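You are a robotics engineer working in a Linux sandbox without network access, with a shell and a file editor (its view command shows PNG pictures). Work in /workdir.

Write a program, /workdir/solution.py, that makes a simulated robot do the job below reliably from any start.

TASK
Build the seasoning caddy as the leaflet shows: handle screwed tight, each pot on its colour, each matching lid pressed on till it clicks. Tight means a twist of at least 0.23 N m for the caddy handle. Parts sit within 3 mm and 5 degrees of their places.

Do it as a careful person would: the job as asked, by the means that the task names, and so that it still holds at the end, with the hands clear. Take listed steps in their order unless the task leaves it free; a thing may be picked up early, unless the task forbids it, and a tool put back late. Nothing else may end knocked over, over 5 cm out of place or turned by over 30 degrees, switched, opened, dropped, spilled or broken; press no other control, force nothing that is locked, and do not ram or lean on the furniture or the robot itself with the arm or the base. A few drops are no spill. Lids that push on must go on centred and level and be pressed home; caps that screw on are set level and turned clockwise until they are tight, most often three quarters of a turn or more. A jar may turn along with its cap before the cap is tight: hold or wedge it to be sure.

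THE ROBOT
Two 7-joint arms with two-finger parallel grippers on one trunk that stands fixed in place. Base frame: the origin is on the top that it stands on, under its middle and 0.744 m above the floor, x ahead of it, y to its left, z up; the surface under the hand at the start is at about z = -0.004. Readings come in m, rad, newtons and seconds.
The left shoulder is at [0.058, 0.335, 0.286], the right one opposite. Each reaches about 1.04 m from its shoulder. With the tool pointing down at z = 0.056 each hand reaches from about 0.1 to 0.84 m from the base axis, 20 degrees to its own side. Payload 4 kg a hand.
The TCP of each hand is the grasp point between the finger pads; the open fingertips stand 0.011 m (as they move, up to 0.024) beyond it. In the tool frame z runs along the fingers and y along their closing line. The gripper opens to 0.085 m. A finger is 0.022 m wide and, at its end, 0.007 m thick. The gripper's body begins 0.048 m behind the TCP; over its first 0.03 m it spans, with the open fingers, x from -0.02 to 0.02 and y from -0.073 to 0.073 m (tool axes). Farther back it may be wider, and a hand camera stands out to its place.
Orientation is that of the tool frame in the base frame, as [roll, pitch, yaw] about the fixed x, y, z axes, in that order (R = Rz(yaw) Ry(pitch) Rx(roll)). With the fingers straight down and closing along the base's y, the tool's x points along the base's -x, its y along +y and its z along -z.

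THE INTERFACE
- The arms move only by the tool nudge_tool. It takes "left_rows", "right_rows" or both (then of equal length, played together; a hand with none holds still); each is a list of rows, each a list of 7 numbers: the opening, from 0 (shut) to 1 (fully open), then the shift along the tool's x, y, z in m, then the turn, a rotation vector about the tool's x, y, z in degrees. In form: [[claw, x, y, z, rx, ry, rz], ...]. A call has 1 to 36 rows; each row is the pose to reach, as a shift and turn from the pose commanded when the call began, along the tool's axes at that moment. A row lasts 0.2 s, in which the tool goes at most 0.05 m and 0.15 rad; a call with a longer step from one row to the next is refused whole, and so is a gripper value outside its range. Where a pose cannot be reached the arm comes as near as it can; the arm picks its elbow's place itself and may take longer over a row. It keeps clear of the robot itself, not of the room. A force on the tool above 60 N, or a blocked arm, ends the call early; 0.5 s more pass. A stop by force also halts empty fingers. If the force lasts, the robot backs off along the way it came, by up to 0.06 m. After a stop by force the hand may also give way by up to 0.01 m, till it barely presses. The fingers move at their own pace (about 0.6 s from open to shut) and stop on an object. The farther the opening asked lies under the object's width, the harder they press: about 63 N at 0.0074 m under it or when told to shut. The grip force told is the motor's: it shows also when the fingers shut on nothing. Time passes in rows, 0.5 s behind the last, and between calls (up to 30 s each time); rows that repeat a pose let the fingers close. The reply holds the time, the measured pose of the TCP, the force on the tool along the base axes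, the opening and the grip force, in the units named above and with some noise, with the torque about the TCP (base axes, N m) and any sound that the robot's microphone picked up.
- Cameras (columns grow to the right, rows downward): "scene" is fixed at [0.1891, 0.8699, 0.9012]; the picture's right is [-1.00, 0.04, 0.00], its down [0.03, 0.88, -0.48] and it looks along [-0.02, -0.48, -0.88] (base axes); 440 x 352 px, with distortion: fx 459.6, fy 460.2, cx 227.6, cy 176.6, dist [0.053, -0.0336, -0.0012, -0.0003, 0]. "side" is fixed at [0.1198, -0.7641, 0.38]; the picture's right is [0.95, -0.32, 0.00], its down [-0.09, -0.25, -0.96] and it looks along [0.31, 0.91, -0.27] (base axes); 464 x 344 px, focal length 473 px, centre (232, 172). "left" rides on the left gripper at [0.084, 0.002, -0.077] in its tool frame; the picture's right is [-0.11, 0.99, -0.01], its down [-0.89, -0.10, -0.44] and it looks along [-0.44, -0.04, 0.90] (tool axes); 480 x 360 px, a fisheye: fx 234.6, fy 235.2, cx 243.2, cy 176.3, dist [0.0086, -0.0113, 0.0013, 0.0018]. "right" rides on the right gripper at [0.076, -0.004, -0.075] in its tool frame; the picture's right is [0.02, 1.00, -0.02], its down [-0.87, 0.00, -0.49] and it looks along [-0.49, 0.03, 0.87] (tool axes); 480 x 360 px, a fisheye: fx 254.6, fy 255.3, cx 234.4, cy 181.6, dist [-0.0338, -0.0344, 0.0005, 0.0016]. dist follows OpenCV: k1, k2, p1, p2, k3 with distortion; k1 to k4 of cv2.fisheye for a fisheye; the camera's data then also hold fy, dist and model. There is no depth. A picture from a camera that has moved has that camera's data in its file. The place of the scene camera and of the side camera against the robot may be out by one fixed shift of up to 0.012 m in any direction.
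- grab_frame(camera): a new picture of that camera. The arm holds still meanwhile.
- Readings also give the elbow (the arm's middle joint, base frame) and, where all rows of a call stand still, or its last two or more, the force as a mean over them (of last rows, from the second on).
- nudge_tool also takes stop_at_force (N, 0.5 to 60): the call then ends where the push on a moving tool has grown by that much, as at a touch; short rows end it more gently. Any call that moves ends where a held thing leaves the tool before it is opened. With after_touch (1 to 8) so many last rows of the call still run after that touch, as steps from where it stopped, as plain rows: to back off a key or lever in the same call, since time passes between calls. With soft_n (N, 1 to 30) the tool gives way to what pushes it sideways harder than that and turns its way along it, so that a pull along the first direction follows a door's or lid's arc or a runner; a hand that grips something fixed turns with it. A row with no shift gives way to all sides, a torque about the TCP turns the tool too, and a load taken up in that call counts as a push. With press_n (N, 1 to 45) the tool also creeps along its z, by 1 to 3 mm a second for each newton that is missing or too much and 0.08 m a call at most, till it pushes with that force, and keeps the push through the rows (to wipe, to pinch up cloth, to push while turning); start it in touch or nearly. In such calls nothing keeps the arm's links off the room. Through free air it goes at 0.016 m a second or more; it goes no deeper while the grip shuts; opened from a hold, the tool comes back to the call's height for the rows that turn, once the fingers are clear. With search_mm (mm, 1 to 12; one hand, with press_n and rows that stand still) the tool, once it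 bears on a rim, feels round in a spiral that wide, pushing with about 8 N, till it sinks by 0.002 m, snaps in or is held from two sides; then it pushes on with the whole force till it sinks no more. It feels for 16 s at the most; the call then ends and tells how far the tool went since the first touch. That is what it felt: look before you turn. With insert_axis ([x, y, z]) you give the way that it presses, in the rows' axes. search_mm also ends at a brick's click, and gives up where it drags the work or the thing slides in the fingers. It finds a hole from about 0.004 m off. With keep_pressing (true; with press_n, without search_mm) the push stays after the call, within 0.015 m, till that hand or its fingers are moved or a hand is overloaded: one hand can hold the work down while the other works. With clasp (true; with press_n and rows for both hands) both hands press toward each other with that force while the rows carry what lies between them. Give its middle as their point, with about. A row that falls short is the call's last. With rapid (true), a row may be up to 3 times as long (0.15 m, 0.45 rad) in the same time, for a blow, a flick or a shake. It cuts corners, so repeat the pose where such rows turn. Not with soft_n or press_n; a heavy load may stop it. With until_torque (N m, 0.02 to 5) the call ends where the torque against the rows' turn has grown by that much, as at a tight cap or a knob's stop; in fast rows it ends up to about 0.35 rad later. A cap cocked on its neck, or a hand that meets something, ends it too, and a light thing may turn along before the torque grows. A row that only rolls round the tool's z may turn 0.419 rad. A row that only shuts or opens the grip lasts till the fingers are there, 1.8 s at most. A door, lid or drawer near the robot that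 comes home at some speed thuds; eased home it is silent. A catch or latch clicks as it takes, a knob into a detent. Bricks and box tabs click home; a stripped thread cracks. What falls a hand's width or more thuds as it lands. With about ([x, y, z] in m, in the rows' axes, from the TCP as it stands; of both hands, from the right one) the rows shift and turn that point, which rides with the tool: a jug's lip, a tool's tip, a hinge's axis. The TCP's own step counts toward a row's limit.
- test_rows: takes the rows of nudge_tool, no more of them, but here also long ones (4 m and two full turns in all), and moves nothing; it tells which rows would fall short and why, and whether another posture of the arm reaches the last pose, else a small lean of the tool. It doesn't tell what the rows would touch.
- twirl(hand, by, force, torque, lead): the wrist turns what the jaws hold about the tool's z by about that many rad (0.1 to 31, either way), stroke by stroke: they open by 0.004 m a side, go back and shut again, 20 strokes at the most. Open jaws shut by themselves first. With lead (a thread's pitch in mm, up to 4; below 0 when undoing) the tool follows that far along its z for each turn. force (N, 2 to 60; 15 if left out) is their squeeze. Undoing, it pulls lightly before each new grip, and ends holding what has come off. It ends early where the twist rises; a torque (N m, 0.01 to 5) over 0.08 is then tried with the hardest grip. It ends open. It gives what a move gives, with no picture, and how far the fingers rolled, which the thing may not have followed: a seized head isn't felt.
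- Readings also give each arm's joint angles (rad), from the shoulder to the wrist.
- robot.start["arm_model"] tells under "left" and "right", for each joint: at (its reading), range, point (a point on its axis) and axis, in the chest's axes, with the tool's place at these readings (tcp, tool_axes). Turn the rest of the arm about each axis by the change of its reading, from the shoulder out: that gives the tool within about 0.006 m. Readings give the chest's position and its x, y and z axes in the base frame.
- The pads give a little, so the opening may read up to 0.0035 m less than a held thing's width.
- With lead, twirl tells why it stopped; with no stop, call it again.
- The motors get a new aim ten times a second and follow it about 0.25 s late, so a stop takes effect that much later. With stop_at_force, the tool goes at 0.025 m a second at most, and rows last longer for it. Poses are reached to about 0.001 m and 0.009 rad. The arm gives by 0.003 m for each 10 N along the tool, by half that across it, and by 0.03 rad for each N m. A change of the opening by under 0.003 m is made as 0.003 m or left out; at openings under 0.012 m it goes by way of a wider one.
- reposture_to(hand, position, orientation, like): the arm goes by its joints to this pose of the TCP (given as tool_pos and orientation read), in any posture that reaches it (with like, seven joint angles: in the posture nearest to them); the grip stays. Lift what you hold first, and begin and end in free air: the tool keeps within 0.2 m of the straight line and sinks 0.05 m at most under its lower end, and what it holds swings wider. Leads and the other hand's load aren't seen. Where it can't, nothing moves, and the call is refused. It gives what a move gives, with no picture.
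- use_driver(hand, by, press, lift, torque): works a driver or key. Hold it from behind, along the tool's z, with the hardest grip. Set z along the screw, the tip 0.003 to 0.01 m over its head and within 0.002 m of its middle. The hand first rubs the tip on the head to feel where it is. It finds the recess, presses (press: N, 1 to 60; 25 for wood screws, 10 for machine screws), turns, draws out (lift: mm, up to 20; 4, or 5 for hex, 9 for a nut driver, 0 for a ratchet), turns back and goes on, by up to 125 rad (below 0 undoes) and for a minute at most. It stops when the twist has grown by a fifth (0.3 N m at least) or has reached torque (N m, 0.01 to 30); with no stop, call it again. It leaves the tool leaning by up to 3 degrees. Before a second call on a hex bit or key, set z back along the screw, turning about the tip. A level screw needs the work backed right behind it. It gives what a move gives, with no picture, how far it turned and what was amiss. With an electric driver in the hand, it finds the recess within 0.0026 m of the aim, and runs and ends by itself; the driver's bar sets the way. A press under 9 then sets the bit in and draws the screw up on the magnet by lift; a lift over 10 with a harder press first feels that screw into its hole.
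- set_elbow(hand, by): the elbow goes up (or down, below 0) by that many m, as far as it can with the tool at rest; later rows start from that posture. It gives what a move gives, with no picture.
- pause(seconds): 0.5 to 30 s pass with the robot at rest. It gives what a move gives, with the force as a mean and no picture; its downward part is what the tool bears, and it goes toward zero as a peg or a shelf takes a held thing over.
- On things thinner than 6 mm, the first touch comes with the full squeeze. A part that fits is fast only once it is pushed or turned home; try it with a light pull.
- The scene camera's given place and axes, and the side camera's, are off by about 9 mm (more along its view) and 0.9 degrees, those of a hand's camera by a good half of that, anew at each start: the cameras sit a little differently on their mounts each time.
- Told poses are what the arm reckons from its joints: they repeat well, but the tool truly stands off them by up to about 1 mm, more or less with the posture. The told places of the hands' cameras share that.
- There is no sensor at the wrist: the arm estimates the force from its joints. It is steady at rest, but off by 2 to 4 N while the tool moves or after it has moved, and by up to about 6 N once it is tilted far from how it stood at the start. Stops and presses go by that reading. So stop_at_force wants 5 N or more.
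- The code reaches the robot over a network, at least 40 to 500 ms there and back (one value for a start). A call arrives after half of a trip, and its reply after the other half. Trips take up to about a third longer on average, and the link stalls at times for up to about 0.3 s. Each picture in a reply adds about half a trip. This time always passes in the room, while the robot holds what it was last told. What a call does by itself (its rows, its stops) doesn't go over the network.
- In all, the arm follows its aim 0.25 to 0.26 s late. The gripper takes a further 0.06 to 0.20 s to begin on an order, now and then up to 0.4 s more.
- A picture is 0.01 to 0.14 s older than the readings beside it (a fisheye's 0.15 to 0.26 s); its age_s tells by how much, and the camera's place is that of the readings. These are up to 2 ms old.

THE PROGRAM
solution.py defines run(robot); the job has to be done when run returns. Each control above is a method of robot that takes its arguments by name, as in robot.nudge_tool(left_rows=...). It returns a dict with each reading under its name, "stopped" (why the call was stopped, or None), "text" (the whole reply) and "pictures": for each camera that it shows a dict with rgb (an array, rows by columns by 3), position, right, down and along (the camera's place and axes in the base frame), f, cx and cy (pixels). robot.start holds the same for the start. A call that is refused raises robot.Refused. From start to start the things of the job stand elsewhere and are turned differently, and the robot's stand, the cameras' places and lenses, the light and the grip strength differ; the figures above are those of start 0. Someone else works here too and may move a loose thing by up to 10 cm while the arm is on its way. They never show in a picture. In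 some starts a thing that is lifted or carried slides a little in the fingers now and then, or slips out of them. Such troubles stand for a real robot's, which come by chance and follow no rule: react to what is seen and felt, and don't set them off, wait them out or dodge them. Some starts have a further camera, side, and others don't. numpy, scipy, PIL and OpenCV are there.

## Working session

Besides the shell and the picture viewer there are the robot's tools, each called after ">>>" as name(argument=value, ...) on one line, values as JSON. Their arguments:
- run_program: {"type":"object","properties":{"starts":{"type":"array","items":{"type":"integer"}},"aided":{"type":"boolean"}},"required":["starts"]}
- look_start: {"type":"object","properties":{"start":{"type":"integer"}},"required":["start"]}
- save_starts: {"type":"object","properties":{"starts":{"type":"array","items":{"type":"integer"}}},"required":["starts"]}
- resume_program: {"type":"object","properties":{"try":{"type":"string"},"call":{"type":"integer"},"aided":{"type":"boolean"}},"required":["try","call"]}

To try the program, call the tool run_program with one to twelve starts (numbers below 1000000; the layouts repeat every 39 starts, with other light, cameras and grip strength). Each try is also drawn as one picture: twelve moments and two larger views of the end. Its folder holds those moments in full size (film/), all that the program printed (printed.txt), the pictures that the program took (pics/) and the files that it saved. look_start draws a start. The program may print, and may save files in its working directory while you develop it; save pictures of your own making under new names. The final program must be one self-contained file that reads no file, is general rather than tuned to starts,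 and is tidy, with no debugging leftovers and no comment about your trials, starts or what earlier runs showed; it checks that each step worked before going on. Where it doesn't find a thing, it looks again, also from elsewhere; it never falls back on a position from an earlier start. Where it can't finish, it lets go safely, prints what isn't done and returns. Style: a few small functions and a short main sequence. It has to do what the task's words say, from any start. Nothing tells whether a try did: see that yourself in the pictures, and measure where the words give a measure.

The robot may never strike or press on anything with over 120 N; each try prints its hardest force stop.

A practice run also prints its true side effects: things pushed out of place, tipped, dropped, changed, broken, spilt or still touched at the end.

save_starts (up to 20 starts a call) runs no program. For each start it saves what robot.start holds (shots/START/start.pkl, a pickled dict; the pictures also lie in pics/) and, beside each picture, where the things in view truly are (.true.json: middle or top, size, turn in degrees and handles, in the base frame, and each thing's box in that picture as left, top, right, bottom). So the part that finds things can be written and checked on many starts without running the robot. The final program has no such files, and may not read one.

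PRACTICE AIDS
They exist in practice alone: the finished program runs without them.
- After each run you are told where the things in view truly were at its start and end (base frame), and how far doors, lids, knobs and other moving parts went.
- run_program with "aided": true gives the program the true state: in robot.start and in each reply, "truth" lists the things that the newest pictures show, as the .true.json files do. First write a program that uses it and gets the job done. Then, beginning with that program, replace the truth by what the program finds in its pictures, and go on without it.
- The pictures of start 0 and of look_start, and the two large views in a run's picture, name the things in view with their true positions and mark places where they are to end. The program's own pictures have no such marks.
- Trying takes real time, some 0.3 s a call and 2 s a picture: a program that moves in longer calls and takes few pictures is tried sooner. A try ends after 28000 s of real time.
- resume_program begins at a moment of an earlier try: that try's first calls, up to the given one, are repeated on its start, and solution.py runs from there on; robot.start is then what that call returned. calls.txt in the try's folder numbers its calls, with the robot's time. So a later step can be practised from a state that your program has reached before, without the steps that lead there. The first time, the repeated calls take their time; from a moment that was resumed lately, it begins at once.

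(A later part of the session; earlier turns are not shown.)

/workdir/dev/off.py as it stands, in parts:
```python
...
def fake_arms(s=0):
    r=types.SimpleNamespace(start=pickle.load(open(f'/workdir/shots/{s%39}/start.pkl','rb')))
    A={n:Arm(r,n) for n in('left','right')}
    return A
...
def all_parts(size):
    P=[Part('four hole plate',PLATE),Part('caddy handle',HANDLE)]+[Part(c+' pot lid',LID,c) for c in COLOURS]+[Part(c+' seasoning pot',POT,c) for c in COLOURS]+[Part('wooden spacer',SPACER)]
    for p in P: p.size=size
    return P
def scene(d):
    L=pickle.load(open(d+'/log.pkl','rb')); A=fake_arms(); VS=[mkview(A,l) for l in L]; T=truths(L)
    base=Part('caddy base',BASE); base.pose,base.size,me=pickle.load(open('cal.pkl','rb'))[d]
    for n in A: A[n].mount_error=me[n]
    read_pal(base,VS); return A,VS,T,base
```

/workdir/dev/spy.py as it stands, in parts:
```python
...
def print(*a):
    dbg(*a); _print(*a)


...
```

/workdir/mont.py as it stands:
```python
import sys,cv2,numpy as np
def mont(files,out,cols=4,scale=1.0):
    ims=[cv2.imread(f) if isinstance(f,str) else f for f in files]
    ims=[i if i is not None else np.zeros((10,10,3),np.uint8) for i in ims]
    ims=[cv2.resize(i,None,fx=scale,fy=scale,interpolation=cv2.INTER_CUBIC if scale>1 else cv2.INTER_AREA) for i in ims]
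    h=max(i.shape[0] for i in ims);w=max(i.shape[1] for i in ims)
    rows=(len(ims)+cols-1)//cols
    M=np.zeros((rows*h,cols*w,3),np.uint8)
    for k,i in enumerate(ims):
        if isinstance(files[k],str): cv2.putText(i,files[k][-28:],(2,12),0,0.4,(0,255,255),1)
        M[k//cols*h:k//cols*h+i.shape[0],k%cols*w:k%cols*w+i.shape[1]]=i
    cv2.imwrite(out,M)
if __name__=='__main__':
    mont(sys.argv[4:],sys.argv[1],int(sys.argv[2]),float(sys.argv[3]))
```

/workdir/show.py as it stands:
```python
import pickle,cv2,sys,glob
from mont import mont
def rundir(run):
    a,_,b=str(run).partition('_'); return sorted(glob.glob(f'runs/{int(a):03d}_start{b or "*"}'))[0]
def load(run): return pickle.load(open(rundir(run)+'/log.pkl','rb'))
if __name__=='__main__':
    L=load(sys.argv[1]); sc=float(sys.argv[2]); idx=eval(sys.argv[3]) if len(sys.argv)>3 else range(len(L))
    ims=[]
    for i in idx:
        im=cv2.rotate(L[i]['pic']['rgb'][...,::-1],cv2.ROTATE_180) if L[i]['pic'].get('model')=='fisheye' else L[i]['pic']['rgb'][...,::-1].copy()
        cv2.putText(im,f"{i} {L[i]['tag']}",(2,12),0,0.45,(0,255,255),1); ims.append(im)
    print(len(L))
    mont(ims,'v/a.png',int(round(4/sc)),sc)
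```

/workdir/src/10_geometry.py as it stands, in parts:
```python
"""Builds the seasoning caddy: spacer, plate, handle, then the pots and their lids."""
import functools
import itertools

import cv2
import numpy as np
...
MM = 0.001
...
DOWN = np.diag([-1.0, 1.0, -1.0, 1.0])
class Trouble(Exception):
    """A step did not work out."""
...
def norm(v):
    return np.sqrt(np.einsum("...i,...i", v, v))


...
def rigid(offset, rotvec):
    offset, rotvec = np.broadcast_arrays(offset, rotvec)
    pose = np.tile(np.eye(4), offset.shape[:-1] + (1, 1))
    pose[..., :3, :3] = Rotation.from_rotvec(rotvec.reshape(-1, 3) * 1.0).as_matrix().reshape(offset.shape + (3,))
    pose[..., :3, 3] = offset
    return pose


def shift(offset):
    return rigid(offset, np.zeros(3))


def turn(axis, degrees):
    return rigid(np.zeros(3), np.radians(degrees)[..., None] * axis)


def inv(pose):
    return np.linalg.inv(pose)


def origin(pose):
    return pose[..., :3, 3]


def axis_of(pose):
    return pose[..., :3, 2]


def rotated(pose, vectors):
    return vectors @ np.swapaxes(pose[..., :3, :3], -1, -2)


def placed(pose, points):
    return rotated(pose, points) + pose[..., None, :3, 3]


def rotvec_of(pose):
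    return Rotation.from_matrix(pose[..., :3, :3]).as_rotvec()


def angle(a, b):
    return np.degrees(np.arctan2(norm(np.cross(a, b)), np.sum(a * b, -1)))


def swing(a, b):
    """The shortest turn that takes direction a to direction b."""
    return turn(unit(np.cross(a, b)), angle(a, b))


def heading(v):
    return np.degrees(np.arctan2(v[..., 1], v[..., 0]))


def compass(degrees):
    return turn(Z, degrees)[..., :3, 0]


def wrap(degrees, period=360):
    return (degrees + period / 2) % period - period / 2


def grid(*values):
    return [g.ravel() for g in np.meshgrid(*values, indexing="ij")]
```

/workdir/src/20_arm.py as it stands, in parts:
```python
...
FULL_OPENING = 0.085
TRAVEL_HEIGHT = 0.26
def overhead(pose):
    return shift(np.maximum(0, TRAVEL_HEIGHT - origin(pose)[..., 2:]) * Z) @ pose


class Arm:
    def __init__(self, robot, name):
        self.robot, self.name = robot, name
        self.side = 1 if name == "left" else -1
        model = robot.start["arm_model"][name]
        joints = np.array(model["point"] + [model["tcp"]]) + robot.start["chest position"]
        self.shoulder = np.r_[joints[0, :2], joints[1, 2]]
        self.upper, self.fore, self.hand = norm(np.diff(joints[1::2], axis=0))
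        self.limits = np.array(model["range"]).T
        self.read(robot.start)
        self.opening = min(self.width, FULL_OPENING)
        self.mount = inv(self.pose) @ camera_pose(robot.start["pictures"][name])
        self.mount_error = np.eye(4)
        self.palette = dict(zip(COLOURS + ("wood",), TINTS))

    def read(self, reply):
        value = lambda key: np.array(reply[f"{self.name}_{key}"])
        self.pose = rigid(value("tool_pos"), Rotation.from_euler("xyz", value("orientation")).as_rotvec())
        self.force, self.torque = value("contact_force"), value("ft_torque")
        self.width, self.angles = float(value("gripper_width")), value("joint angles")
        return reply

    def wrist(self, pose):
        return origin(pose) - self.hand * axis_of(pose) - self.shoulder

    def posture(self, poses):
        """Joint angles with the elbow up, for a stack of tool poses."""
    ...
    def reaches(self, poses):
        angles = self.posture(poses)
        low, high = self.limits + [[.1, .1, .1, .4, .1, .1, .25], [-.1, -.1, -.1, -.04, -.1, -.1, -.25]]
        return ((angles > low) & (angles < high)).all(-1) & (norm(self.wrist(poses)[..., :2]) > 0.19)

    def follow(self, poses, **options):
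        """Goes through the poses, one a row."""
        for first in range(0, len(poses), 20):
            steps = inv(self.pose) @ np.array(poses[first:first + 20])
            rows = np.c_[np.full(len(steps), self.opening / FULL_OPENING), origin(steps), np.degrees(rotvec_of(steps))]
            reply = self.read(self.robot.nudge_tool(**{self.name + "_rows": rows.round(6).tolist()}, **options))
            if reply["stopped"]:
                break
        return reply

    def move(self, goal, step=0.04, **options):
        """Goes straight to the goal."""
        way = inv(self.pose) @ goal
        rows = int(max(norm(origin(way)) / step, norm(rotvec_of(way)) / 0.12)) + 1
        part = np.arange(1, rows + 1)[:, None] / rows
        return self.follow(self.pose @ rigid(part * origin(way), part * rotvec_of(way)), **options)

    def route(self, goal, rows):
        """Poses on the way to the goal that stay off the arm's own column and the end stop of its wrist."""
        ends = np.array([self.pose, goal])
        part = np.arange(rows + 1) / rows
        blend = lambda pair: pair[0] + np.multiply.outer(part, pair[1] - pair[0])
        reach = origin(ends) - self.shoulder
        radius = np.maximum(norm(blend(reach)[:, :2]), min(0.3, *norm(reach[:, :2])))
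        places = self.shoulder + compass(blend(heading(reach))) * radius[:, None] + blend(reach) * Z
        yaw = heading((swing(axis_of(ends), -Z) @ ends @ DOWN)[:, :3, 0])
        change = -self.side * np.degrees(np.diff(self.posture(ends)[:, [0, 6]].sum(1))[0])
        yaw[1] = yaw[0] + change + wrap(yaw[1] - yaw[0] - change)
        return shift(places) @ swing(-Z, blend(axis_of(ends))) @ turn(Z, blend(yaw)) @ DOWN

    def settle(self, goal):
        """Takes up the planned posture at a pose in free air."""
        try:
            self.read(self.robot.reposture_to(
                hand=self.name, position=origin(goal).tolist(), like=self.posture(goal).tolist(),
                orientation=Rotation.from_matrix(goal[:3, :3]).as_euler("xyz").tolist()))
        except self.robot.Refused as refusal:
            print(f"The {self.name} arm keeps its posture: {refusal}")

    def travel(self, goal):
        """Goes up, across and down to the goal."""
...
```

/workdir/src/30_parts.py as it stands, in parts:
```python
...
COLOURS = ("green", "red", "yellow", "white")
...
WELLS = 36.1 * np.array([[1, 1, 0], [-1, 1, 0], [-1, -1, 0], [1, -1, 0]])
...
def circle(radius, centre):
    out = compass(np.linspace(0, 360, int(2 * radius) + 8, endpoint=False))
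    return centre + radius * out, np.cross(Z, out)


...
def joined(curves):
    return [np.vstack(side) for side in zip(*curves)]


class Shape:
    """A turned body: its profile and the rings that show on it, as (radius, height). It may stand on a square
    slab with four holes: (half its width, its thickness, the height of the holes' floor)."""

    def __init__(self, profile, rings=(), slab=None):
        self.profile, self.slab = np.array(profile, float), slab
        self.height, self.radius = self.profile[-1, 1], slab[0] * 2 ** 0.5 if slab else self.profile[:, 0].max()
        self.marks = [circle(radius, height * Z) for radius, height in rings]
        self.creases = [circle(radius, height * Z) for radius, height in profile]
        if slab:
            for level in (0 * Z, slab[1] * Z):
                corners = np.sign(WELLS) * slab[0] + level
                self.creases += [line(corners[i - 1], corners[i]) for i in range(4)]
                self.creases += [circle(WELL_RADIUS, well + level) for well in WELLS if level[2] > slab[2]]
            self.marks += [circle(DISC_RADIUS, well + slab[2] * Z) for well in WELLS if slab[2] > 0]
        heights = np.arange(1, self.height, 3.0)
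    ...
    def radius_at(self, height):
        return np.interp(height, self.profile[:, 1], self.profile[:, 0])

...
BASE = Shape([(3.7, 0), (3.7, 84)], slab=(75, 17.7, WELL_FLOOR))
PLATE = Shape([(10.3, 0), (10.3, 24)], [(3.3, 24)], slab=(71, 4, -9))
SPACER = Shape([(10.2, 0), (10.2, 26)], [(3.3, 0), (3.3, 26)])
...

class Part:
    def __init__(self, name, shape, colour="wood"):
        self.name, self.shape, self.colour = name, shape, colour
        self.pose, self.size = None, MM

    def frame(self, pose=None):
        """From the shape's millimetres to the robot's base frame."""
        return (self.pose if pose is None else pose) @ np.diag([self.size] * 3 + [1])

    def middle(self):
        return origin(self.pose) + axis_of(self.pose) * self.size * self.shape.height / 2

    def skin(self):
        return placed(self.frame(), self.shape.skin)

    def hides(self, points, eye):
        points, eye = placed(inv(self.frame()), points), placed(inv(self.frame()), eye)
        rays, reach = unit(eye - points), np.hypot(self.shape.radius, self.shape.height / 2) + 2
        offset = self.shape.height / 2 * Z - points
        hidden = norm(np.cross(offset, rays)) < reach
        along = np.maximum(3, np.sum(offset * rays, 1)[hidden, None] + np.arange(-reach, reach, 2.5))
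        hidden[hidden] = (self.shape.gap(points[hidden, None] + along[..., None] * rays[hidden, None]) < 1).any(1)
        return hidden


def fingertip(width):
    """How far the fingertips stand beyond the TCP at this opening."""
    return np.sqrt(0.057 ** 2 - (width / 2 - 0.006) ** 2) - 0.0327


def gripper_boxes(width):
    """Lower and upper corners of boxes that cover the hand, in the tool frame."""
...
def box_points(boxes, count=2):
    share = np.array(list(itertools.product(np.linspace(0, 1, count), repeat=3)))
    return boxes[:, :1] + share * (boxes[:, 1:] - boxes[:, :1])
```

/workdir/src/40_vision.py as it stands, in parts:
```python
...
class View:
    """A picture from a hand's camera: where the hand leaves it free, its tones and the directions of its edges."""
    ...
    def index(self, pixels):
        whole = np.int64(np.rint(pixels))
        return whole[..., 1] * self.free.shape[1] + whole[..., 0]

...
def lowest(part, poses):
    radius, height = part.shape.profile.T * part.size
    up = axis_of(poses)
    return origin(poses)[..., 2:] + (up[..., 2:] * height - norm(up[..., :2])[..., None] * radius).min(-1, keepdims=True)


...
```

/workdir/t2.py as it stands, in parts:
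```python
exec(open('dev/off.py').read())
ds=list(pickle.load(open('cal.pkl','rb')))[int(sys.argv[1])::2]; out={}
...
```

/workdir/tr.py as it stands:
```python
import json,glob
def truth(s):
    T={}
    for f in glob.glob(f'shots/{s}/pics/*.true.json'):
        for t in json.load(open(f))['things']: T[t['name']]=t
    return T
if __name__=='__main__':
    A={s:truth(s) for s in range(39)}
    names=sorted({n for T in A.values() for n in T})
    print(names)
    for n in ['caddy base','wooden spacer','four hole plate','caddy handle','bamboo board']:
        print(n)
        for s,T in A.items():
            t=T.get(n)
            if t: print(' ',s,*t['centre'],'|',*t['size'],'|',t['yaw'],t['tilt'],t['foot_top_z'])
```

```bash
cd /workdir && python3 - <<'E'
import re
s=open('src/20_arm.py').read()
a=s.index('    def follow(self'); 
s=s[:a]+'''    def follow(self, poses, **options):
        """Goes through the poses, one a row. Tells whether a touch ended the move."""
        for first in range(0, len(poses), 24):
            chunk = np.array(poses[first:first + 24])
            steps, self.aim = inv(self.aim) @ chunk, chunk[-1]
            rows = np.c_[np.full(len(steps), self.opening / FULL_OPENING), origin(steps), np.degrees(rotvec_of(steps))]
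            reply = self.read(self.robot.nudge_tool(**{self.name + "_rows": rows.round(6).tolist()}, **options))
            if "out of reach" in reply["text"] or reply["stopped"] and not options:
                raise Trouble(f"the {self.name} arm stopped short")
            if reply["stopped"]:
                return True
        return False

    def move(self, goal, step=0.04, **options):
        """Goes straight to the goal."""
        way = inv(self.aim) @ goal
        rows = int(max(norm(origin(way)) / step, norm(rotvec_of(way)) / 0.12)) + 1
        part = np.arange(1, rows + 1)[:, None] / rows
        return self.follow(self.aim @ rigid(part * origin(way), part * rotvec_of(way)), **options)

    def route(self, goal, rows):
        """Poses on the way to the goal that stay off the arm's own column and the end stop of its wrist."""
        ends = np.array([self.aim, goal])
        part = np.arange(rows + 1) / rows
        blend = lambda pair: pair[0] + np.multiply.outer(part, pair[1] - pair[0])
        reach = origin(ends) - self.shoulder
        radius = np.maximum(norm(blend(reach)[:, :2]), min(0.3, *norm(reach[:, :2])))
        places = self.shoulder + compass(blend(heading(reach))) * radius[:, None] + blend(reach) * Z
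        yaw = yaw_of(ends)
        change = -self.side * np.degrees(np.diff(self.posture(ends)[:, [0, 6]].sum(1))[0])
        yaw[1] = yaw[0] + change + wrap(yaw[1] - yaw[0] - change)
        return shift(places) @ swing(-Z, blend(axis_of(ends))) @ turn(Z, blend(yaw)) @ DOWN

    def legs(self, goal, metres, radians):
        """The route, in steps that are no longer than this."""
        route = self.route(goal, 50)
        steps = inv(route[:-1]) @ route[1:]
        count = 50 * max(norm(origin(steps)).max() / metres, norm(rotvec_of(steps)).max() / radians)
        return self.route(goal, int(count) + 1)[1:]

    def travel(self, goal):
        """Goes up, across with the elbow up, and down to the goal."""
        if origin(self.aim)[2] < TRAVEL_HEIGHT - 0.005:
            self.move(overhead(self.aim))
        for via in self.legs(overhead(goal), 0.3, 2.5):
            try:
                reply = self.robot.reposture_to(
                    hand=self.name, position=origin(via).tolist(), like=self.posture(via).tolist(),
                    orientation=Rotation.from_matrix(via[:3, :3]).as_euler("xyz").tolist())
                self.aim = via
                self.read(reply)
            except self.robot.Refused:
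                self.follow(self.legs(via, 0.044, 0.12))
        if origin(goal)[2] < TRAVEL_HEIGHT:
            self.move(goal)

    def grip(self, opening):
        self.opening, self.holding = np.clip(opening, 0, FULL_OPENING), False
        self.follow([self.aim])

    def squeeze(self, width, by=0.006):
        """Shuts the fingers on something that is this wide."""
        self.grip(width - by)
        if abs(self.width - width + 0.001) > 0.0035:
            raise Trouble("the fingers missed it")
        self.holding = True

    def touch(self, goal, step=0.002):
        """Feels its way to the goal. Tells whether it met something."""
        return self.move(goal, step, stop_at_force=8)

    def press(self, newtons, poses=None, **options):
        """Presses downward, on the spot or through the poses."""
        down = rotated(inv(self.aim), -Z).round(4).tolist()
        return self.follow([self.aim] * 10 if poses is None else poses, press_n=newtons, insert_axis=down, **options)

    def ease(self, idle):
        """Backs off upward until the force is about the idle one again."""
        for _ in range(3):
            if self.force[2] - idle[2] > 4:
                self.move(shift(0.00035 * (self.force - idle) * Z) @ self.aim, 0.004)

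    def look(self):
        self.follow([self.aim])
        return View(self, self.robot.grab_frame(camera=self.name)["pictures"][self.name])


def camera_pose(picture):
    pose = np.eye(4)
    pose[:3] = np.array([picture[key] for key in ("right", "down", "along", "position")]).T
    return rigid(origin(pose), rotvec_of(pose))
'''
s=s.replace('''class Arm:''','''def yaw_of(tool):
    return heading((swing(axis_of(tool), -Z) @ tool @ DOWN)[..., :3, 0])


class Arm:''')
s=s.replace('''        self.read(robot.start)
''','''        self.aim, self.holding, self.clicks = np.eye(4), False, 0
        self.read(robot.start)
''')
s=s.replace('''        self.width, self.angles = float(value("gripper_width")), value("joint angles")
''','''        self.width = float(value("gripper_width"))
        self.clicks += bool(re.search("heard.*(snap|click)", reply["text"]))
        lag = inv(self.aim) @ self.pose
        if norm(origin(lag)) > 0.0015 or norm(rotvec_of(lag)) > 0.015:
            self.aim = self.pose
        if self.holding and self.width < self.opening + 0.001:
            self.holding = False
            raise Trouble("it slipped out of the fingers")
''')
open('src/20_arm.py','w').write(s)
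s=open('src/10_geometry.py').read().replace('import itertools\n','import itertools\nimport re\n').replace('import functools','import collections\nimport functools')
s=s.replace('''def inv(pose):''','''def about(point, motion):
    return shift(point) @ motion @ shift(-point)


def inv(pose):''')
open('src/10_geometry.py','w').write(s)

s=open('src/30_parts.py').read()
s=s.replace('''    """A turned body: its profile and the rings that show on it, as (radius, height). It may stand on a square
    slab with four holes: (half its width, its thickness, the height of the holes' floor)."""

    def __init__(self, profile, rings=(), slab=None):
        self.profile, self.slab = np.array(profile, float), slab
''','''    """A turned body: its profile and the rings that show on it, as (radius, height). It may stand on a square
    slab with four holes: (half its width, its thickness, the height of the holes' floor). It is held at the height
    grip. In the caddy its foot is at the height seat, and it meets the rod, hole or pot entry above that."""

    def __init__(self, profile, rings=(), slab=None, grip=0, seat=0, entry=0):
        self.profile, self.slab, self.grip, self.seat, self.entry = np.array(profile, float), slab, grip, seat, entry
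''')
a=s.index('PLATE = Shape'); b=s.index('class Part')
s=s[:a]+'''PLATE = Shape([(10.3, 0), (10.3, 24)], [(3.3, 24)], slab=(71, 4, -9), grip=15.5, seat=44, entry=40)
SPACER = Shape([(10.2, 0), (10.2, 26)], [(3.3, 0), (3.3, 26)], grip=17, seat=18, entry=66)
HANDLE = Shape([(10.1, 0), (10.2, 18), (7.4, 26), (7.4, 47), (15.4, 55.5), (15.4, 70), (10.8, 73.6)], [(4.2, 0)],
               grip=62.7, seat=68, entry=16)
POT = Shape([(25, 0), (25, 61), (24, 62)], [(21.9, 62)], grip=50, seat=14.3, entry=34)
LID = Shape([(19.5, 0), (22, 3), (22, 6.5), (25.6, 6.6), (25.6, 8.2), (6.5, 14), (8.2, 23), (8.2, 27.3), (6, 29)],
            [(8.2, 27.3)], grip=25, seat=70, entry=6.5)


'''+s[b:]
s=s.replace('''    def skin(self):
        return placed''','''    def width(self):
        return 2 * self.size * self.shape.radius_at(self.shape.grip)

    def tilt(self):
        return angle(axis_of(self.pose), Z)

    def skin(self):
        return placed''')
open('src/30_parts.py','w').write(s)
E
cat > src/50_plans.py <<'E'


# ---------------------------------------------------------------- choosing how to hold a part

Plan = collections.namedtuple("Plan", "cost arm grasp goal")
SPINS, PITCHES, BITES = np.arange(0, 360, 15), np.arange(-80, 81, 10), (0.008, 0.004)
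SLACK = 0.014


def grasps(part):
    """Tool poses in the part's frame, all round its axis and pitched about the closing line, and what they cost."""
    spin, pitch, bite = grid(SPINS, PITCHES, BITES)
    poses = shift(part.size * part.shape.grip * Z) @ turn(Z, spin) @ turn(Y, pitch) @ DOWN
    return poses @ shift(np.outer(bite - fingertip(part.width()), Z)), abs(pitch) / 20 + 400 * (BITES[0] - bite)


def obstacles(parts, arms):
    """Points on the parts, the arms' columns and the mast."""
    posts = [circle(55, arm.shoulder * (X + Y) / MM + height * Z) for arm in arms for height in range(0, 400, 15)]
    posts += [circle(62, height * Z) for height in range(0, 121, 15)]
    points = np.vstack([part.skin() for part in parts] + [joined(posts)[0][::5] * MM])
    return points[np.unique(np.int32(points // 0.005), axis=0, return_index=True)[1]]


def clearance(poses, boxes, points):
    """The least gap between the boxes of the hand and the points, for a stack of tool poses."""
    local = np.moveaxis(np.float32(placed(inv(poses), points)), -1, 0).copy()
    gaps = [(abs(local - middle[:, None, None]) - half[:, None, None]).max(0).min(1, initial=1)
            for middle, half in np.float32([(box.mean(0), np.ptp(box, axis=0) / 2) for box in boxes])]
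    return np.min(gaps, 0)


def strain(bench, poses, width, parts, floor):
    """For each arm, how awkward it is to open and shut the hand at the poses: infinite where it cannot be done."""
    able = np.array([arm.reaches(poses) & arm.reaches(overhead(poses)) for arm in bench.arms])
    costs, some = np.full(able.shape, np.inf), able.any(0)
    if some.any():
        poses, sweep = poses[some], np.array([gripper_boxes(width), gripper_boxes(width + SLACK)])
        boxes, points = np.stack([sweep.min((0, 2)), sweep.max((0, 2))], 1), obstacles(parts, bench.arms)
        points = points[norm(points - origin(poses[0])) < 0.14 + np.maximum(0, 3 * points[:, 2] - 0.06)]
        x, y, z = np.moveaxis(placed(poses, box_points(boxes).reshape(-1, 3)) - origin(bench.base.pose), -1, 0)
        tips = box_points(boxes)[..., 2].ravel() > 0
        below = np.where(tips, z + origin(bench.base.pose)[2] - floor, z - 0.008).min(1)
        gap = clearance(poses, boxes, points)
        behind = np.minimum(x - 0.15 - 0.35 * z, np.maximum(abs(y) - 0.16, x + origin(bench.base.pose)[0] - 0.68))
        cost = (angle(axis_of(poses), -Z) / 35) ** 2 + 150 * behind.max(1).clip(0) + 6 * (1 - gap / 0.012).clip(0) ** 2
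        for arm, row in zip(bench.arms, costs):
            stretch = ((norm(arm.wrist(overhead(poses))) - 0.52) / 0.2) ** 4
            failed = sum(6 * np.exp(-(norm(rotvec_of(inv(pose) @ poses)) / 0.4) ** 2) for hand, pose in bench.failures
                         if hand is arm and norm(origin(pose) - origin(poses[0])) < 0.04)
            row[some] = np.where((gap > 0.0005) & (below > 0.001), cost + stretch + failed, np.inf)
    return np.where(able, costs, np.inf)


def stances(part):
    """The poses that the part may be taken to have. Round parts get a level y axis."""
    if part.shape.slab:
        return [part.pose]
    ups = [axis_of(part.pose), -axis_of(part.pose)][:1 + (part.shape is SPACER and part.tilt() > 45)]
    foot = shift(-part.size * part.shape.height / 2 * Z)
    return [shift(part.middle()) @ turn(Z, heading(up)) @ turn(Y, angle(up, Z)) @ foot for up in ups]


def best_plan(bench, part, goals):
    """The best way to bring the part to one of the goals with a single grasp. The grasp is in the part's frame."""
    holds, extra = grasps(part)
    others = [other for other in bench.parts if other is not part]
    turns, plans = 4 if part.shape.slab else len(SPINS), []

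    def costs(pose):
        floor = lowest(part, pose)[0]
        return strain(bench, pose @ holds, part.width(), others, floor).reshape(len(bench.arms), turns, -1)

    own = clearance(holds, gripper_boxes(part.width() + 0.004), part.shape.skin * part.size)
    extra = (extra + np.where(own > 0.0005, 0, np.inf)).reshape(turns, -1)
    ends = [(goal, costs(goal)) for goal in goals]
    for stance in stances(part):
        start = costs(stance) + extra
        for goal, end in ends:
            total = start[:, :, None] + end[:, None]
            hand, taken, given, kind = np.unravel_index(total.argmin(), total.shape)
            first, last = holds.reshape(turns, -1, 4, 4)[[taken, given], kind]
            grasp = inv(part.pose) @ stance @ first
            plans.append(Plan(total.min(), bench.arms[hand], grasp, goal @ last @ inv(grasp)))
    return min(plans, key=lambda plan: plan.cost)
E
cat > t6.py <<'E'
exec(open('dev/off.py').read())
from tr import truth
def tscene(s,flip=0):
    T=truth(s); A=fake_arms(s); tb=T['caddy base']; size=tb['size'][0]/150
    base=Part('caddy base',BASE); base.size=size; base.pose=shift(np.r_[tb['centre'][:2],tb['foot_top_z'][0]])@turn(Z,tb['yaw'])
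    P={p.name:p for p in all_parts(size)}
    order=['wooden spacer','four hole plate','caddy handle']+[c+' seasoning pot' for c in COLOURS]+[c+' pot lid' for c in COLOURS]
    out=[]
    for n in order:
        if n not in T: continue
        p=P[n]; t=T[n]; p.pose=shift(np.array(t['centre']))@turn(Z,t['yaw']+flip)@turn(Y,t['tilt'])@shift(-size*p.shape.height/2*Z); out.append(p)
    return types.SimpleNamespace(arms=list(A.values()),base=base,parts=[base]+out,failures=[])
if __name__=='__main__':
  for s in eval(sys.argv[1]):
    b=tscene(s,int(sys.argv[2])); o=[]; t0=time.time()
    for p in b.parts[1:]:
        w=WELLS[COLOURS.index(p.colour)] if p.colour!='wood' else 0
        goal=b.base.pose@shift(p.size*(w+p.shape.seat*Z))
        pl=best_plan(b,p,[goal])
        o.append(f"{pl.arm.name[0]}{angle(axis_of(p.pose@pl.grasp),-Z):.0f}/{angle(axis_of(pl.goal@pl.grasp),-Z):.0f}:{pl.cost:.0f}".replace('0/0:0','') if pl.cost<1e9 else 'NONE-'+p.name)
        p.pose=goal
    print(s,*o,round(time.time()-t0))
E
python3 t6.py "range(0,39,2)" 0 > o0.txt & python3 t6.py "range(1,39,2)" 0 > o1.txt; wait; sort -n o0.txt o1.txt; python3 - <<'E'
exec(open('dev/off.py').read())
from tr import truth
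F={**pickle.load(open('found0.pkl','rb')),**pickle.load(open('found1.pkl','rb'))}
for d,f in F.items():
    T=truth(int(d.split('start')[1])); print([(n[-6:],round(wrap(heading(axis_of(p))-T[n]['yaw']))) for n,p in f.items() if n in T and T[n]['tilt']>45],end='')
E
```

```text
0 r20/20:6 l10/10:3 r22/80:11 l10/10:2 l14/10:2 l25/40:8 l20/20:6 l l l10/10:2 l10/10:2 3
1 l0/0:3 l0/0:1 l13/70:9 l0/0:1 r0/0:2 l0/0:1 l0/0:1 l l l0/0:1 r10/10:2 2
2 r10/10:3 r0/0:1 l5/70:8 r0/0:1 r0/0:1 r0/0:1 r0/0:1 r r r r10/10:2 2
3 l0/0:5 l0/0:2 r43/40:5 l10/10:2 l10/10:2 l14/0:3 l10/10:2 l l l l 2
4 l0/0:3 l0/0:1 r53/30:5 l l l10/10:5 l0/0:1 l l l l10/10:2 2
5 l40/40:12 r0/0:2 r34/50:6 l10/10:3 r0/0:1 r0/0:1 l0/0:1 r22/10:2 l7/0:0 l7/0:0 r 2
6 r0/0:4 r0/0:2 l53/30:5 l0/0:2 r10/10:3 l0/0:2 l10/10:3 r27/0:1 r9/10:2 l l10/10:1 2
7 r0/0:5 r0/0:2 r44/30:4 r10/10:2 l10/10:3 l10/10:2 l7/10:5 r18/10:1 r6/20:2 l r0/0:1 2
8 r20/70:11 r0/0:1 l23/60:6 l0/0:1 l10/10:3 l0/0:1 l0/0:1 l l10/10:2 l r 2
9 r30/30:5 l0/0:2 l34/50:6 l10/10:2 l10/10:2 l0/0:3 l0/0:3 l l l l30/30:5 2
10 l0/0:5 l0/0:2 r26/70:8 l10/10:2 l20/20:5 l10/10:6 l20/20:6 l l l10/10:2 r30/30:10 2
11 l30/30:6 r0/0:2 l15/80:10 r10/10:2 r10/10:2 l10/10:2 r0/0:3 r r r r 2
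12 r0/0:5 l0/0:2 r24/60:8 l10/10:2 l30/30:6 l0/0:2 l0/0:2 l23/0:1 l l l 2
13 l0/0:5 r0/0:2 r36/60:7 l10/10:2 r10/10:3 l10/10:2 l10/10:2 l12/10:1 l27/0:1 l10/20:7 r 2
14 l20/20:4 l0/0:2 l20/70:10 l0/0:1 l10/10:3 l10/10:6 l20/20:5 l l l10/10:2 l10/10:2 1
15 l0/0:3 r0/0:1 NONE-caddy handle r10/10:5 r0/0:1 l0/0:1 r0/0:1 r3/10:2 r l l 2
16 l0/0:3 r0/0:1 NONE-caddy handle l0/0:2 r20/20:5 l0/0:1 l0/0:1 r22/0:1 l8/0:0 l0/0:2 l27/0:1 2
17 l10/10:4 r0/0:1 l32/50:5 r0/0:1 r0/0:1 l0/0:1 l0/0:1 r r r r 2
18 l0/0:6 l0/0:2 r17/80:12 l10/10:1 l20/20:3 l10/10:1 l20/20:7 l l7/0:0 l l 2
19 l20/20:4 l10/10:2 NONE-caddy handle l0/0:1 l0/0:1 l40/40:10 l20/20:5 l l l10/10:2 l20/20:3 2
20 r0/0:5 r0/0:2 NONE-caddy handle l10/10:1 r10/10:1 l0/0:3 l10/10:1 r l r26/20:3 r 2
21 l0/0:3 r0/0:1 r34/50:6 r0/0:1 r33/60:12 l0/0:1 l0/0:1 r r r r 2
22 l0/0:4 l0/0:2 l33/50:5 l0/0:1 l30/30:6 r30/30:7 l0/0:2 l10/10:1 l6/0:0 l0/0:1 l 2
23 l0/0:3 r0/0:2 NONE-caddy handle r0/0:1 l30/60:11 l0/0:1 l0/0:2 r r10/10:2 l l0/0:2 2
24 r20/70:11 r0/0:1 r33/50:5 l0/0:1 r0/0:1 l0/0:1 l0/0:1 l l r r10/10:2 2
25 l30/30:6 r10/10:3 NONE-caddy handle r10/10:1 r10/10:1 l10/10:1 r22/30:6 r r24/0:1 r11/10:2 r10/10:2 2
26 r20/20:5 l0/0:2 r27/70:8 l0/0:1 l0/0:1 r18/80:16 l0/0:1 l17/0:0 l25/0:1 l30/0:1 l20/20:3 2
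27 l0/0:5 l0/0:2 r23/60:6 l10/10:2 l20/20:4 l10/10:6 r10/10:2 l0/0:1 l l l20/20:3 3
28 r20/20:4 r6/0:1 l3/80:9 r0/0:1 r0/0:1 l0/0:1 l0/0:1 r r10/10:1 r l 2
29 r20/70:11 r0/0:2 r23/60:6 l20/20:4 r10/10:2 r10/10:2 l10/10:2 l10/10:1 l17/0:0 r l 3
30 l20/20:5 r0/0:2 r36/50:7 r10/10:1 r10/10:1 l10/10:1 l10/10:5 r r15/0:0 r l16/10:3 2
31 NONE-wooden spacer r0/0:1 l47/50:6 l0/0:1 l0/0:1 l0/0:1 l0/0:1 l l r r 2
32 l10/10:4 r0/0:2 NONE-caddy handle r0/0:1 l0/0:2 l0/0:1 r10/10:6 r r r0/0:1 r10/10:2 2
33 r30/30:7 r10/10:3 NONE-caddy handle r8/10:1 l10/10:1 l10/10:1 l10/10:6 r0/0:1 r r26/0:1 l10/10:1 2
34 l0/0:5 l12/10:3 NONE-caddy handle l10/10:3 r10/10:2 l10/10:2 l10/10:2 r l l10/10:3 r0/0:1 2
35 l20/20:6 r0/0:2 r27/60:8 r10/10:2 l10/10:3 l10/10:2 l10/10:3 r r10/10:1 l r6/0:1 2
36 r20/20:4 l0/0:2 r4/80:9 l0/0:1 l0/0:1 l10/10:8 l0/0:1 l l23/0:1 l0/0:1 l10/10:2 2
37 r30/30:6 r10/10:3 r36/50:7 r10/10:2 r10/10:2 r8/20:5 r30/30:7 r r l l10/10:2 2
38 r30/30:6 r5/0:2 l29/70:8 r10/10:2 r10/10:2 l10/10:2 r20/20:5 r18/0:2 r5/0:0 r r0/0:1 2
[('handle', -106)][('handle', 78)][('handle', -50)][('handle', -102), ('ng pot', -89)][('handle', -60), ('ng pot', 91)][('handle', -53), ('spacer', -90)][('handle', -105)][('handle', -105), ('spacer', 92)][('handle', 180)][('handle', 116)][('handle', -105), ('spacer', 91)][('handle', -106), ('spacer', -90)][('handle', 87)]
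```

```bash
cd /workdir && cat > src/50_plans.py <<'E'


# ---------------------------------------------------------------- choosing how to hold a part

Plan = collections.namedtuple("Plan", "cost arm grasp goal final")
SPINS, PITCHES, BITES = np.arange(0, 360, 15), np.arange(-140, 141, 10), (0.008, 0.004)
SLACK = 0.012


def grasps(part):
    """Tool poses in the part's frame, all round its axis and pitched about the closing line, and what they cost."""
    spin, pitch, bite = grid(SPINS, PITCHES, BITES)
    poses = shift(part.size * part.shape.grip * Z) @ turn(Z, spin) @ turn(Y, pitch) @ DOWN
    poses = poses @ shift(np.outer(bite - fingertip(part.width()), Z))
    free = clearance(poses, gripper_boxes(part.width() + 0.004), part.size * part.shape.skin[::3]) > 0.0005
    return poses, np.where(free, abs(pitch) / 20 + 500 * (BITES[0] - bite), np.inf)


def obstacles(bench, but):
    """Points on the arms' columns, the mast and all parts but one."""
    posts = [circle(55, arm.shoulder * (X + Y) / MM + height * Z) for arm in bench.arms for height in range(0, 400, 15)]
    posts += [circle(62, height * Z) for height in range(0, 121, 15)]
    points = np.vstack([part.skin() for part in bench.parts if part is not but] + [joined(posts)[0][::5] * MM])
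    return points[np.unique(np.int32(points // 0.005), axis=0, return_index=True)[1]]


def clearance(poses, boxes, points):
    """The least gap between the boxes of the hand and the points, for a stack of tool poses."""
    local = np.moveaxis(np.float32(placed(inv(poses), points)), -1, 0).copy()
    gaps = [(abs(local - middle[:, None, None]) - half[:, None, None]).max(0).min(1, initial=1)
            for middle, half in np.float32([(box.mean(0), np.ptp(box, axis=0) / 2) for box in boxes])]
    return np.min(gaps, 0)


def strain(bench, part, pose, tools):
    """For each arm, how awkward it is to hold the part at this pose from each of the tool poses, and to open the
    fingers there. Infinite where it cannot be done."""
    sweep = np.array([gripper_boxes(part.width()), gripper_boxes(part.width() + SLACK)])
    boxes, base = np.stack([sweep.min((0, 2)), sweep.max((0, 2))], 1), origin(bench.base.pose)
    corners = box_points(boxes).reshape(-1, 3)
    x, y, z = np.moveaxis(placed(tools, corners) - base, -1, 0)
    able = (z > np.where(corners[:, 2] > 0, lowest(part, pose) - base[2] + 0.001, 0.008)).all(1)
    able = np.array([able & arm.reaches(tools) & arm.reaches(overhead(tools)) for arm in bench.arms])
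    points, gap = obstacles(bench, part), np.zeros(len(tools))
    away = norm((points - origin(pose))[:, :2])
    gap[able.any(0)] = clearance(tools[able.any(0)], boxes, points[(away > 0.005) & (away < 0.2 + points[:, 2])])
    behind = np.minimum(x - 0.15 - 0.35 * z, np.maximum(abs(y) - 0.16, x + base[0] - 0.68)).max(1).clip(0)
    cost = (angle(axis_of(tools), -Z) / 35) ** 2 + 150 * behind + 6 * (1 - gap / 0.012).clip(0) ** 2
    cost = cost + [((norm(arm.wrist(overhead(tools))) - 0.52) / 0.2) ** 4 for arm in bench.arms]
    for arm, failed in bench.failures:
        alike = np.exp(-(norm(rotvec_of(inv(failed) @ tools)) / 0.4) ** 2 - (norm(origin(tools - failed)) / 0.05) ** 2)
        cost[bench.arms.index(arm)] += 4 * alike
    return np.where(able & (gap > -0.002), cost, np.inf)


def stances(part):
    """The poses that the part may be taken to have. Round parts get a level y axis."""
    if part.shape.slab:
        return [part.pose]
    ups = [axis_of(part.pose), -axis_of(part.pose)][:1 + (part.shape is SPACER and part.tilt() > 45)]
    foot = shift(-part.size * part.shape.height / 2 * Z)
    return [shift(part.middle()) @ turn(Z, heading(up)) @ turn(Y, angle(up, Z)) @ foot for up in ups]


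def resting_poses(bench, part, turns):
    """The part, turned in these ways, on the freest spots of the board beside the base."""
    spots = origin(bench.base.pose) + np.array(grid([-0.02, 0.03, 0.08], np.r_[-28:-11, 12:29] / 100, [0])).T
    room = spatial.cKDTree(obstacles(bench, part)[:, :2]).query(spots[:, :2])[0].reshape(6, -1)
    spots = spots.reshape(6, -1, 3)[range(6), room.argmax(1)][room.max(1) >= min(0.05, room.max())]
    turns = turns @ shift(-part.size * part.shape.height / 2 * Z)
    return (shift(spots[:, None] - lowest(part, turns) * Z) @ turns).reshape(-1, 4, 4)


def best_plan(bench, part):
    """How to bring the part to its seat or, where that is better done with a second grasp, to a spot on the board."""
    holds, extra = grasps(part)
    turns = 4 if part.shape.slab else len(SPINS)

    def costs(pose):
        return (strain(bench, part, pose, pose @ holds) + extra / 2).reshape(len(bench.arms), turns, -1)

    def plans(goal, end):
        onward = 0 if end is seated else 2 + np.min(end.min(1) + seated.min(1))
        for stance, start in starts:
            total = start[:, :, None] + end[:, None]
            hand, taken, given, kind = np.unravel_index(total.argmin(), total.shape)
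            first, last = holds.reshape(turns, -1, 4, 4)[[taken, given], kind]
            grasp = inv(part.pose) @ stance @ first
            yield Plan(total.min() + onward, bench.arms[hand], grasp, goal @ last, end is seated)

    starts, seated = [(stance, costs(stance)) for stance in stances(part)], costs(bench.seat(part))
    found = list(plans(bench.seat(part), seated))
    for good, rests in ((9, turn(Z, [0])), (16, turn(Z, np.arange(0, 360, 60)) @ turn(Y, 88))):
        if min(plan.cost for plan in found) > good and (len(rests) == 1 or part.shape in (SPACER, HANDLE, POT)):
            found += [plan for goal in resting_poses(bench, part, rests) for plan in plans(goal, costs(goal))]
    plan = min(found, key=lambda plan: plan.cost)
    if np.isinf(plan.cost):
        raise Trouble("no hand can get at it")
    return plan
E
cat > t6.py <<'E'
exec(open('dev/off.py').read())
from tr import truth
F={int(d.split('start')[1]):f for d,f in {**pickle.load(open('found0.pkl','rb')),**pickle.load(open('found1.pkl','rb'))}.items()}
def tscene(s,flip=0):
    T=truth(s); A=fake_arms(s); tb=T['caddy base']; size=tb['size'][0]/150
    base=Part('caddy base',BASE); base.size=size; base.pose=shift(np.r_[tb['centre'][:2],tb['foot_top_z'][0]])@turn(Z,tb['yaw'])
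    P={p.name:p for p in all_parts(size)}
    order=['wooden spacer','four hole plate','caddy handle']+[c+' seasoning pot' for c in COLOURS]+[c+' pot lid' for c in COLOURS]
    out=[]
    for n in order:
        p=P[n]
        if s in F: p.pose=F[s][n]
        elif n in T: t=T[n]; p.pose=shift(np.array(t['centre']))@turn(Z,t['yaw']+flip+(-105 if 'handle' in n else 90*('plate' not in n)))@turn(Y,t['tilt'])@shift(-size*p.shape.height/2*Z)
        else: continue
        out.append(p)
    def seat(p):
        w=WELLS[COLOURS.index(p.colour)] if p.colour!='wood' else 0
        return base.pose@shift(p.size*(w+p.shape.seat*Z))
    return types.SimpleNamespace(arms=list(A.values()),base=base,parts=[base]+out,failures=[],seat=seat)
if __name__=='__main__':
  for s in eval(sys.argv[1]):
    b=tscene(s,int(sys.argv[2])); o=[]; t0=time.time()
    for p in b.parts[1:]:
      w=''
      for k in range(3):
        try: pl=best_plan(b,p)
        except Trouble: w+='NONE'; break
        w+=f"{pl.arm.name[0]}{angle(axis_of(p.pose@pl.grasp),-Z):.0f}/{angle(axis_of(pl.goal),-Z):.0f}:{pl.cost:.0f}" if pl.cost>5 or k else pl.arm.name[0]
        p.pose=pl.goal@inv(pl.grasp)
        if pl.final: break
        w+='>'
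      o.append(w); p.pose=b.seat(p)
    print(s,'*'*(s in F),*o,round(time.time()-t0))
E
python3 t6.py "range(0,39,2)" 0 > o0.txt & python3 t6.py "range(1,39,2)" 0 > o1.txt; wait; sort -n o0.txt o1.txt
```

```text
0 * r l r36/60:7 l l l29/40:8 l20/20:5 l l l l 2
1  l l l43/40:6 l r l l l l l r 2
2 * r r l15/60:8 r r r r r r r r 2
3  l l r36/50:8 l l l l l l l l 2
4  l l l23/60:7 l l l10/10:5 l l l l l 2
5  l r l14/70:8 l r r l l l l r 2
6  r r r33/50:5 l r l l l l l l 2
7  r r r30/60:7 r l l l r r l r 2
8 * l37/50:9 r r32/50:5 l l l l l l l r 2
9  r l r l l l l l l l l30/30:5 2
10  l l r16/80:9 l l l20/20:6 l20/20:5 l l l r30/30:11 2
11  r r l4/80:14 r r l r r r r r 2
12  r l r l l30/30:6 l l l l l l 2
13  l r r26/70:15 l r l l l l l r 2
14 * r l r55/30:6 l l l10/10:6 l l l l l 1
15  l r l38/60:7 r10/10:5 r l r r r l l 2
16 * l r l48/50:6 l r20/20:5 l l l l l l 2
17  l r r32/50:5 r r l l r r r r 2
18  l l r27/70:11 l l l l30/30:7 l l l l 2
19  l l r7/90:11 l l l10/10:9 l l l l l 2
20  r r l23/60:6 l r l l r l l r 2
21 * l r l15/80:12 r r51/40:9 l l r r r r 2
22  l l r l l30/30:6 r30/30:7 l l l l l 2
23  l r NONE r l40/50:9>r0/0:1 l l r r l l 4
24 * r21/70:12 r l l r l l l l r r 2
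25 * l r r35/50:12 r r l r30/30:6 r r r r 2
26 * r l r28/70:8 l l l2/2:16>l58/30:9 l l l l l 3
27  l l r33/50:5 l l l10/10:6 r l l l l 2
28  r r l43/40:5 r r l l r r r l 1
29 * r32/60:9 r r15/80:9 l r r l l l r l 3
30  l r l r r l l r r r r 2
31 * r29/60:14 r l29/70:9 l l l l l l r r 3
32  l r r35/50:8 r l l r10/10:6 r r r r 1
33 * r30/30:6 r r35/50:8>l0/0:0 r l l l9/10:6 r r r l 3
34  l l r4/12:14>l38/50:6 l r l l r l l r 3
35  l r r27/22:14>l58/30:5 r l l l r r l r 3
36  l l r34/50:6 l l l10/10:7 l l l l l 1
37 * r r l32/50:6 r r l r27/30:6 r r l l 2
38  r r r15/70:8 r r l r r r r r 2
```

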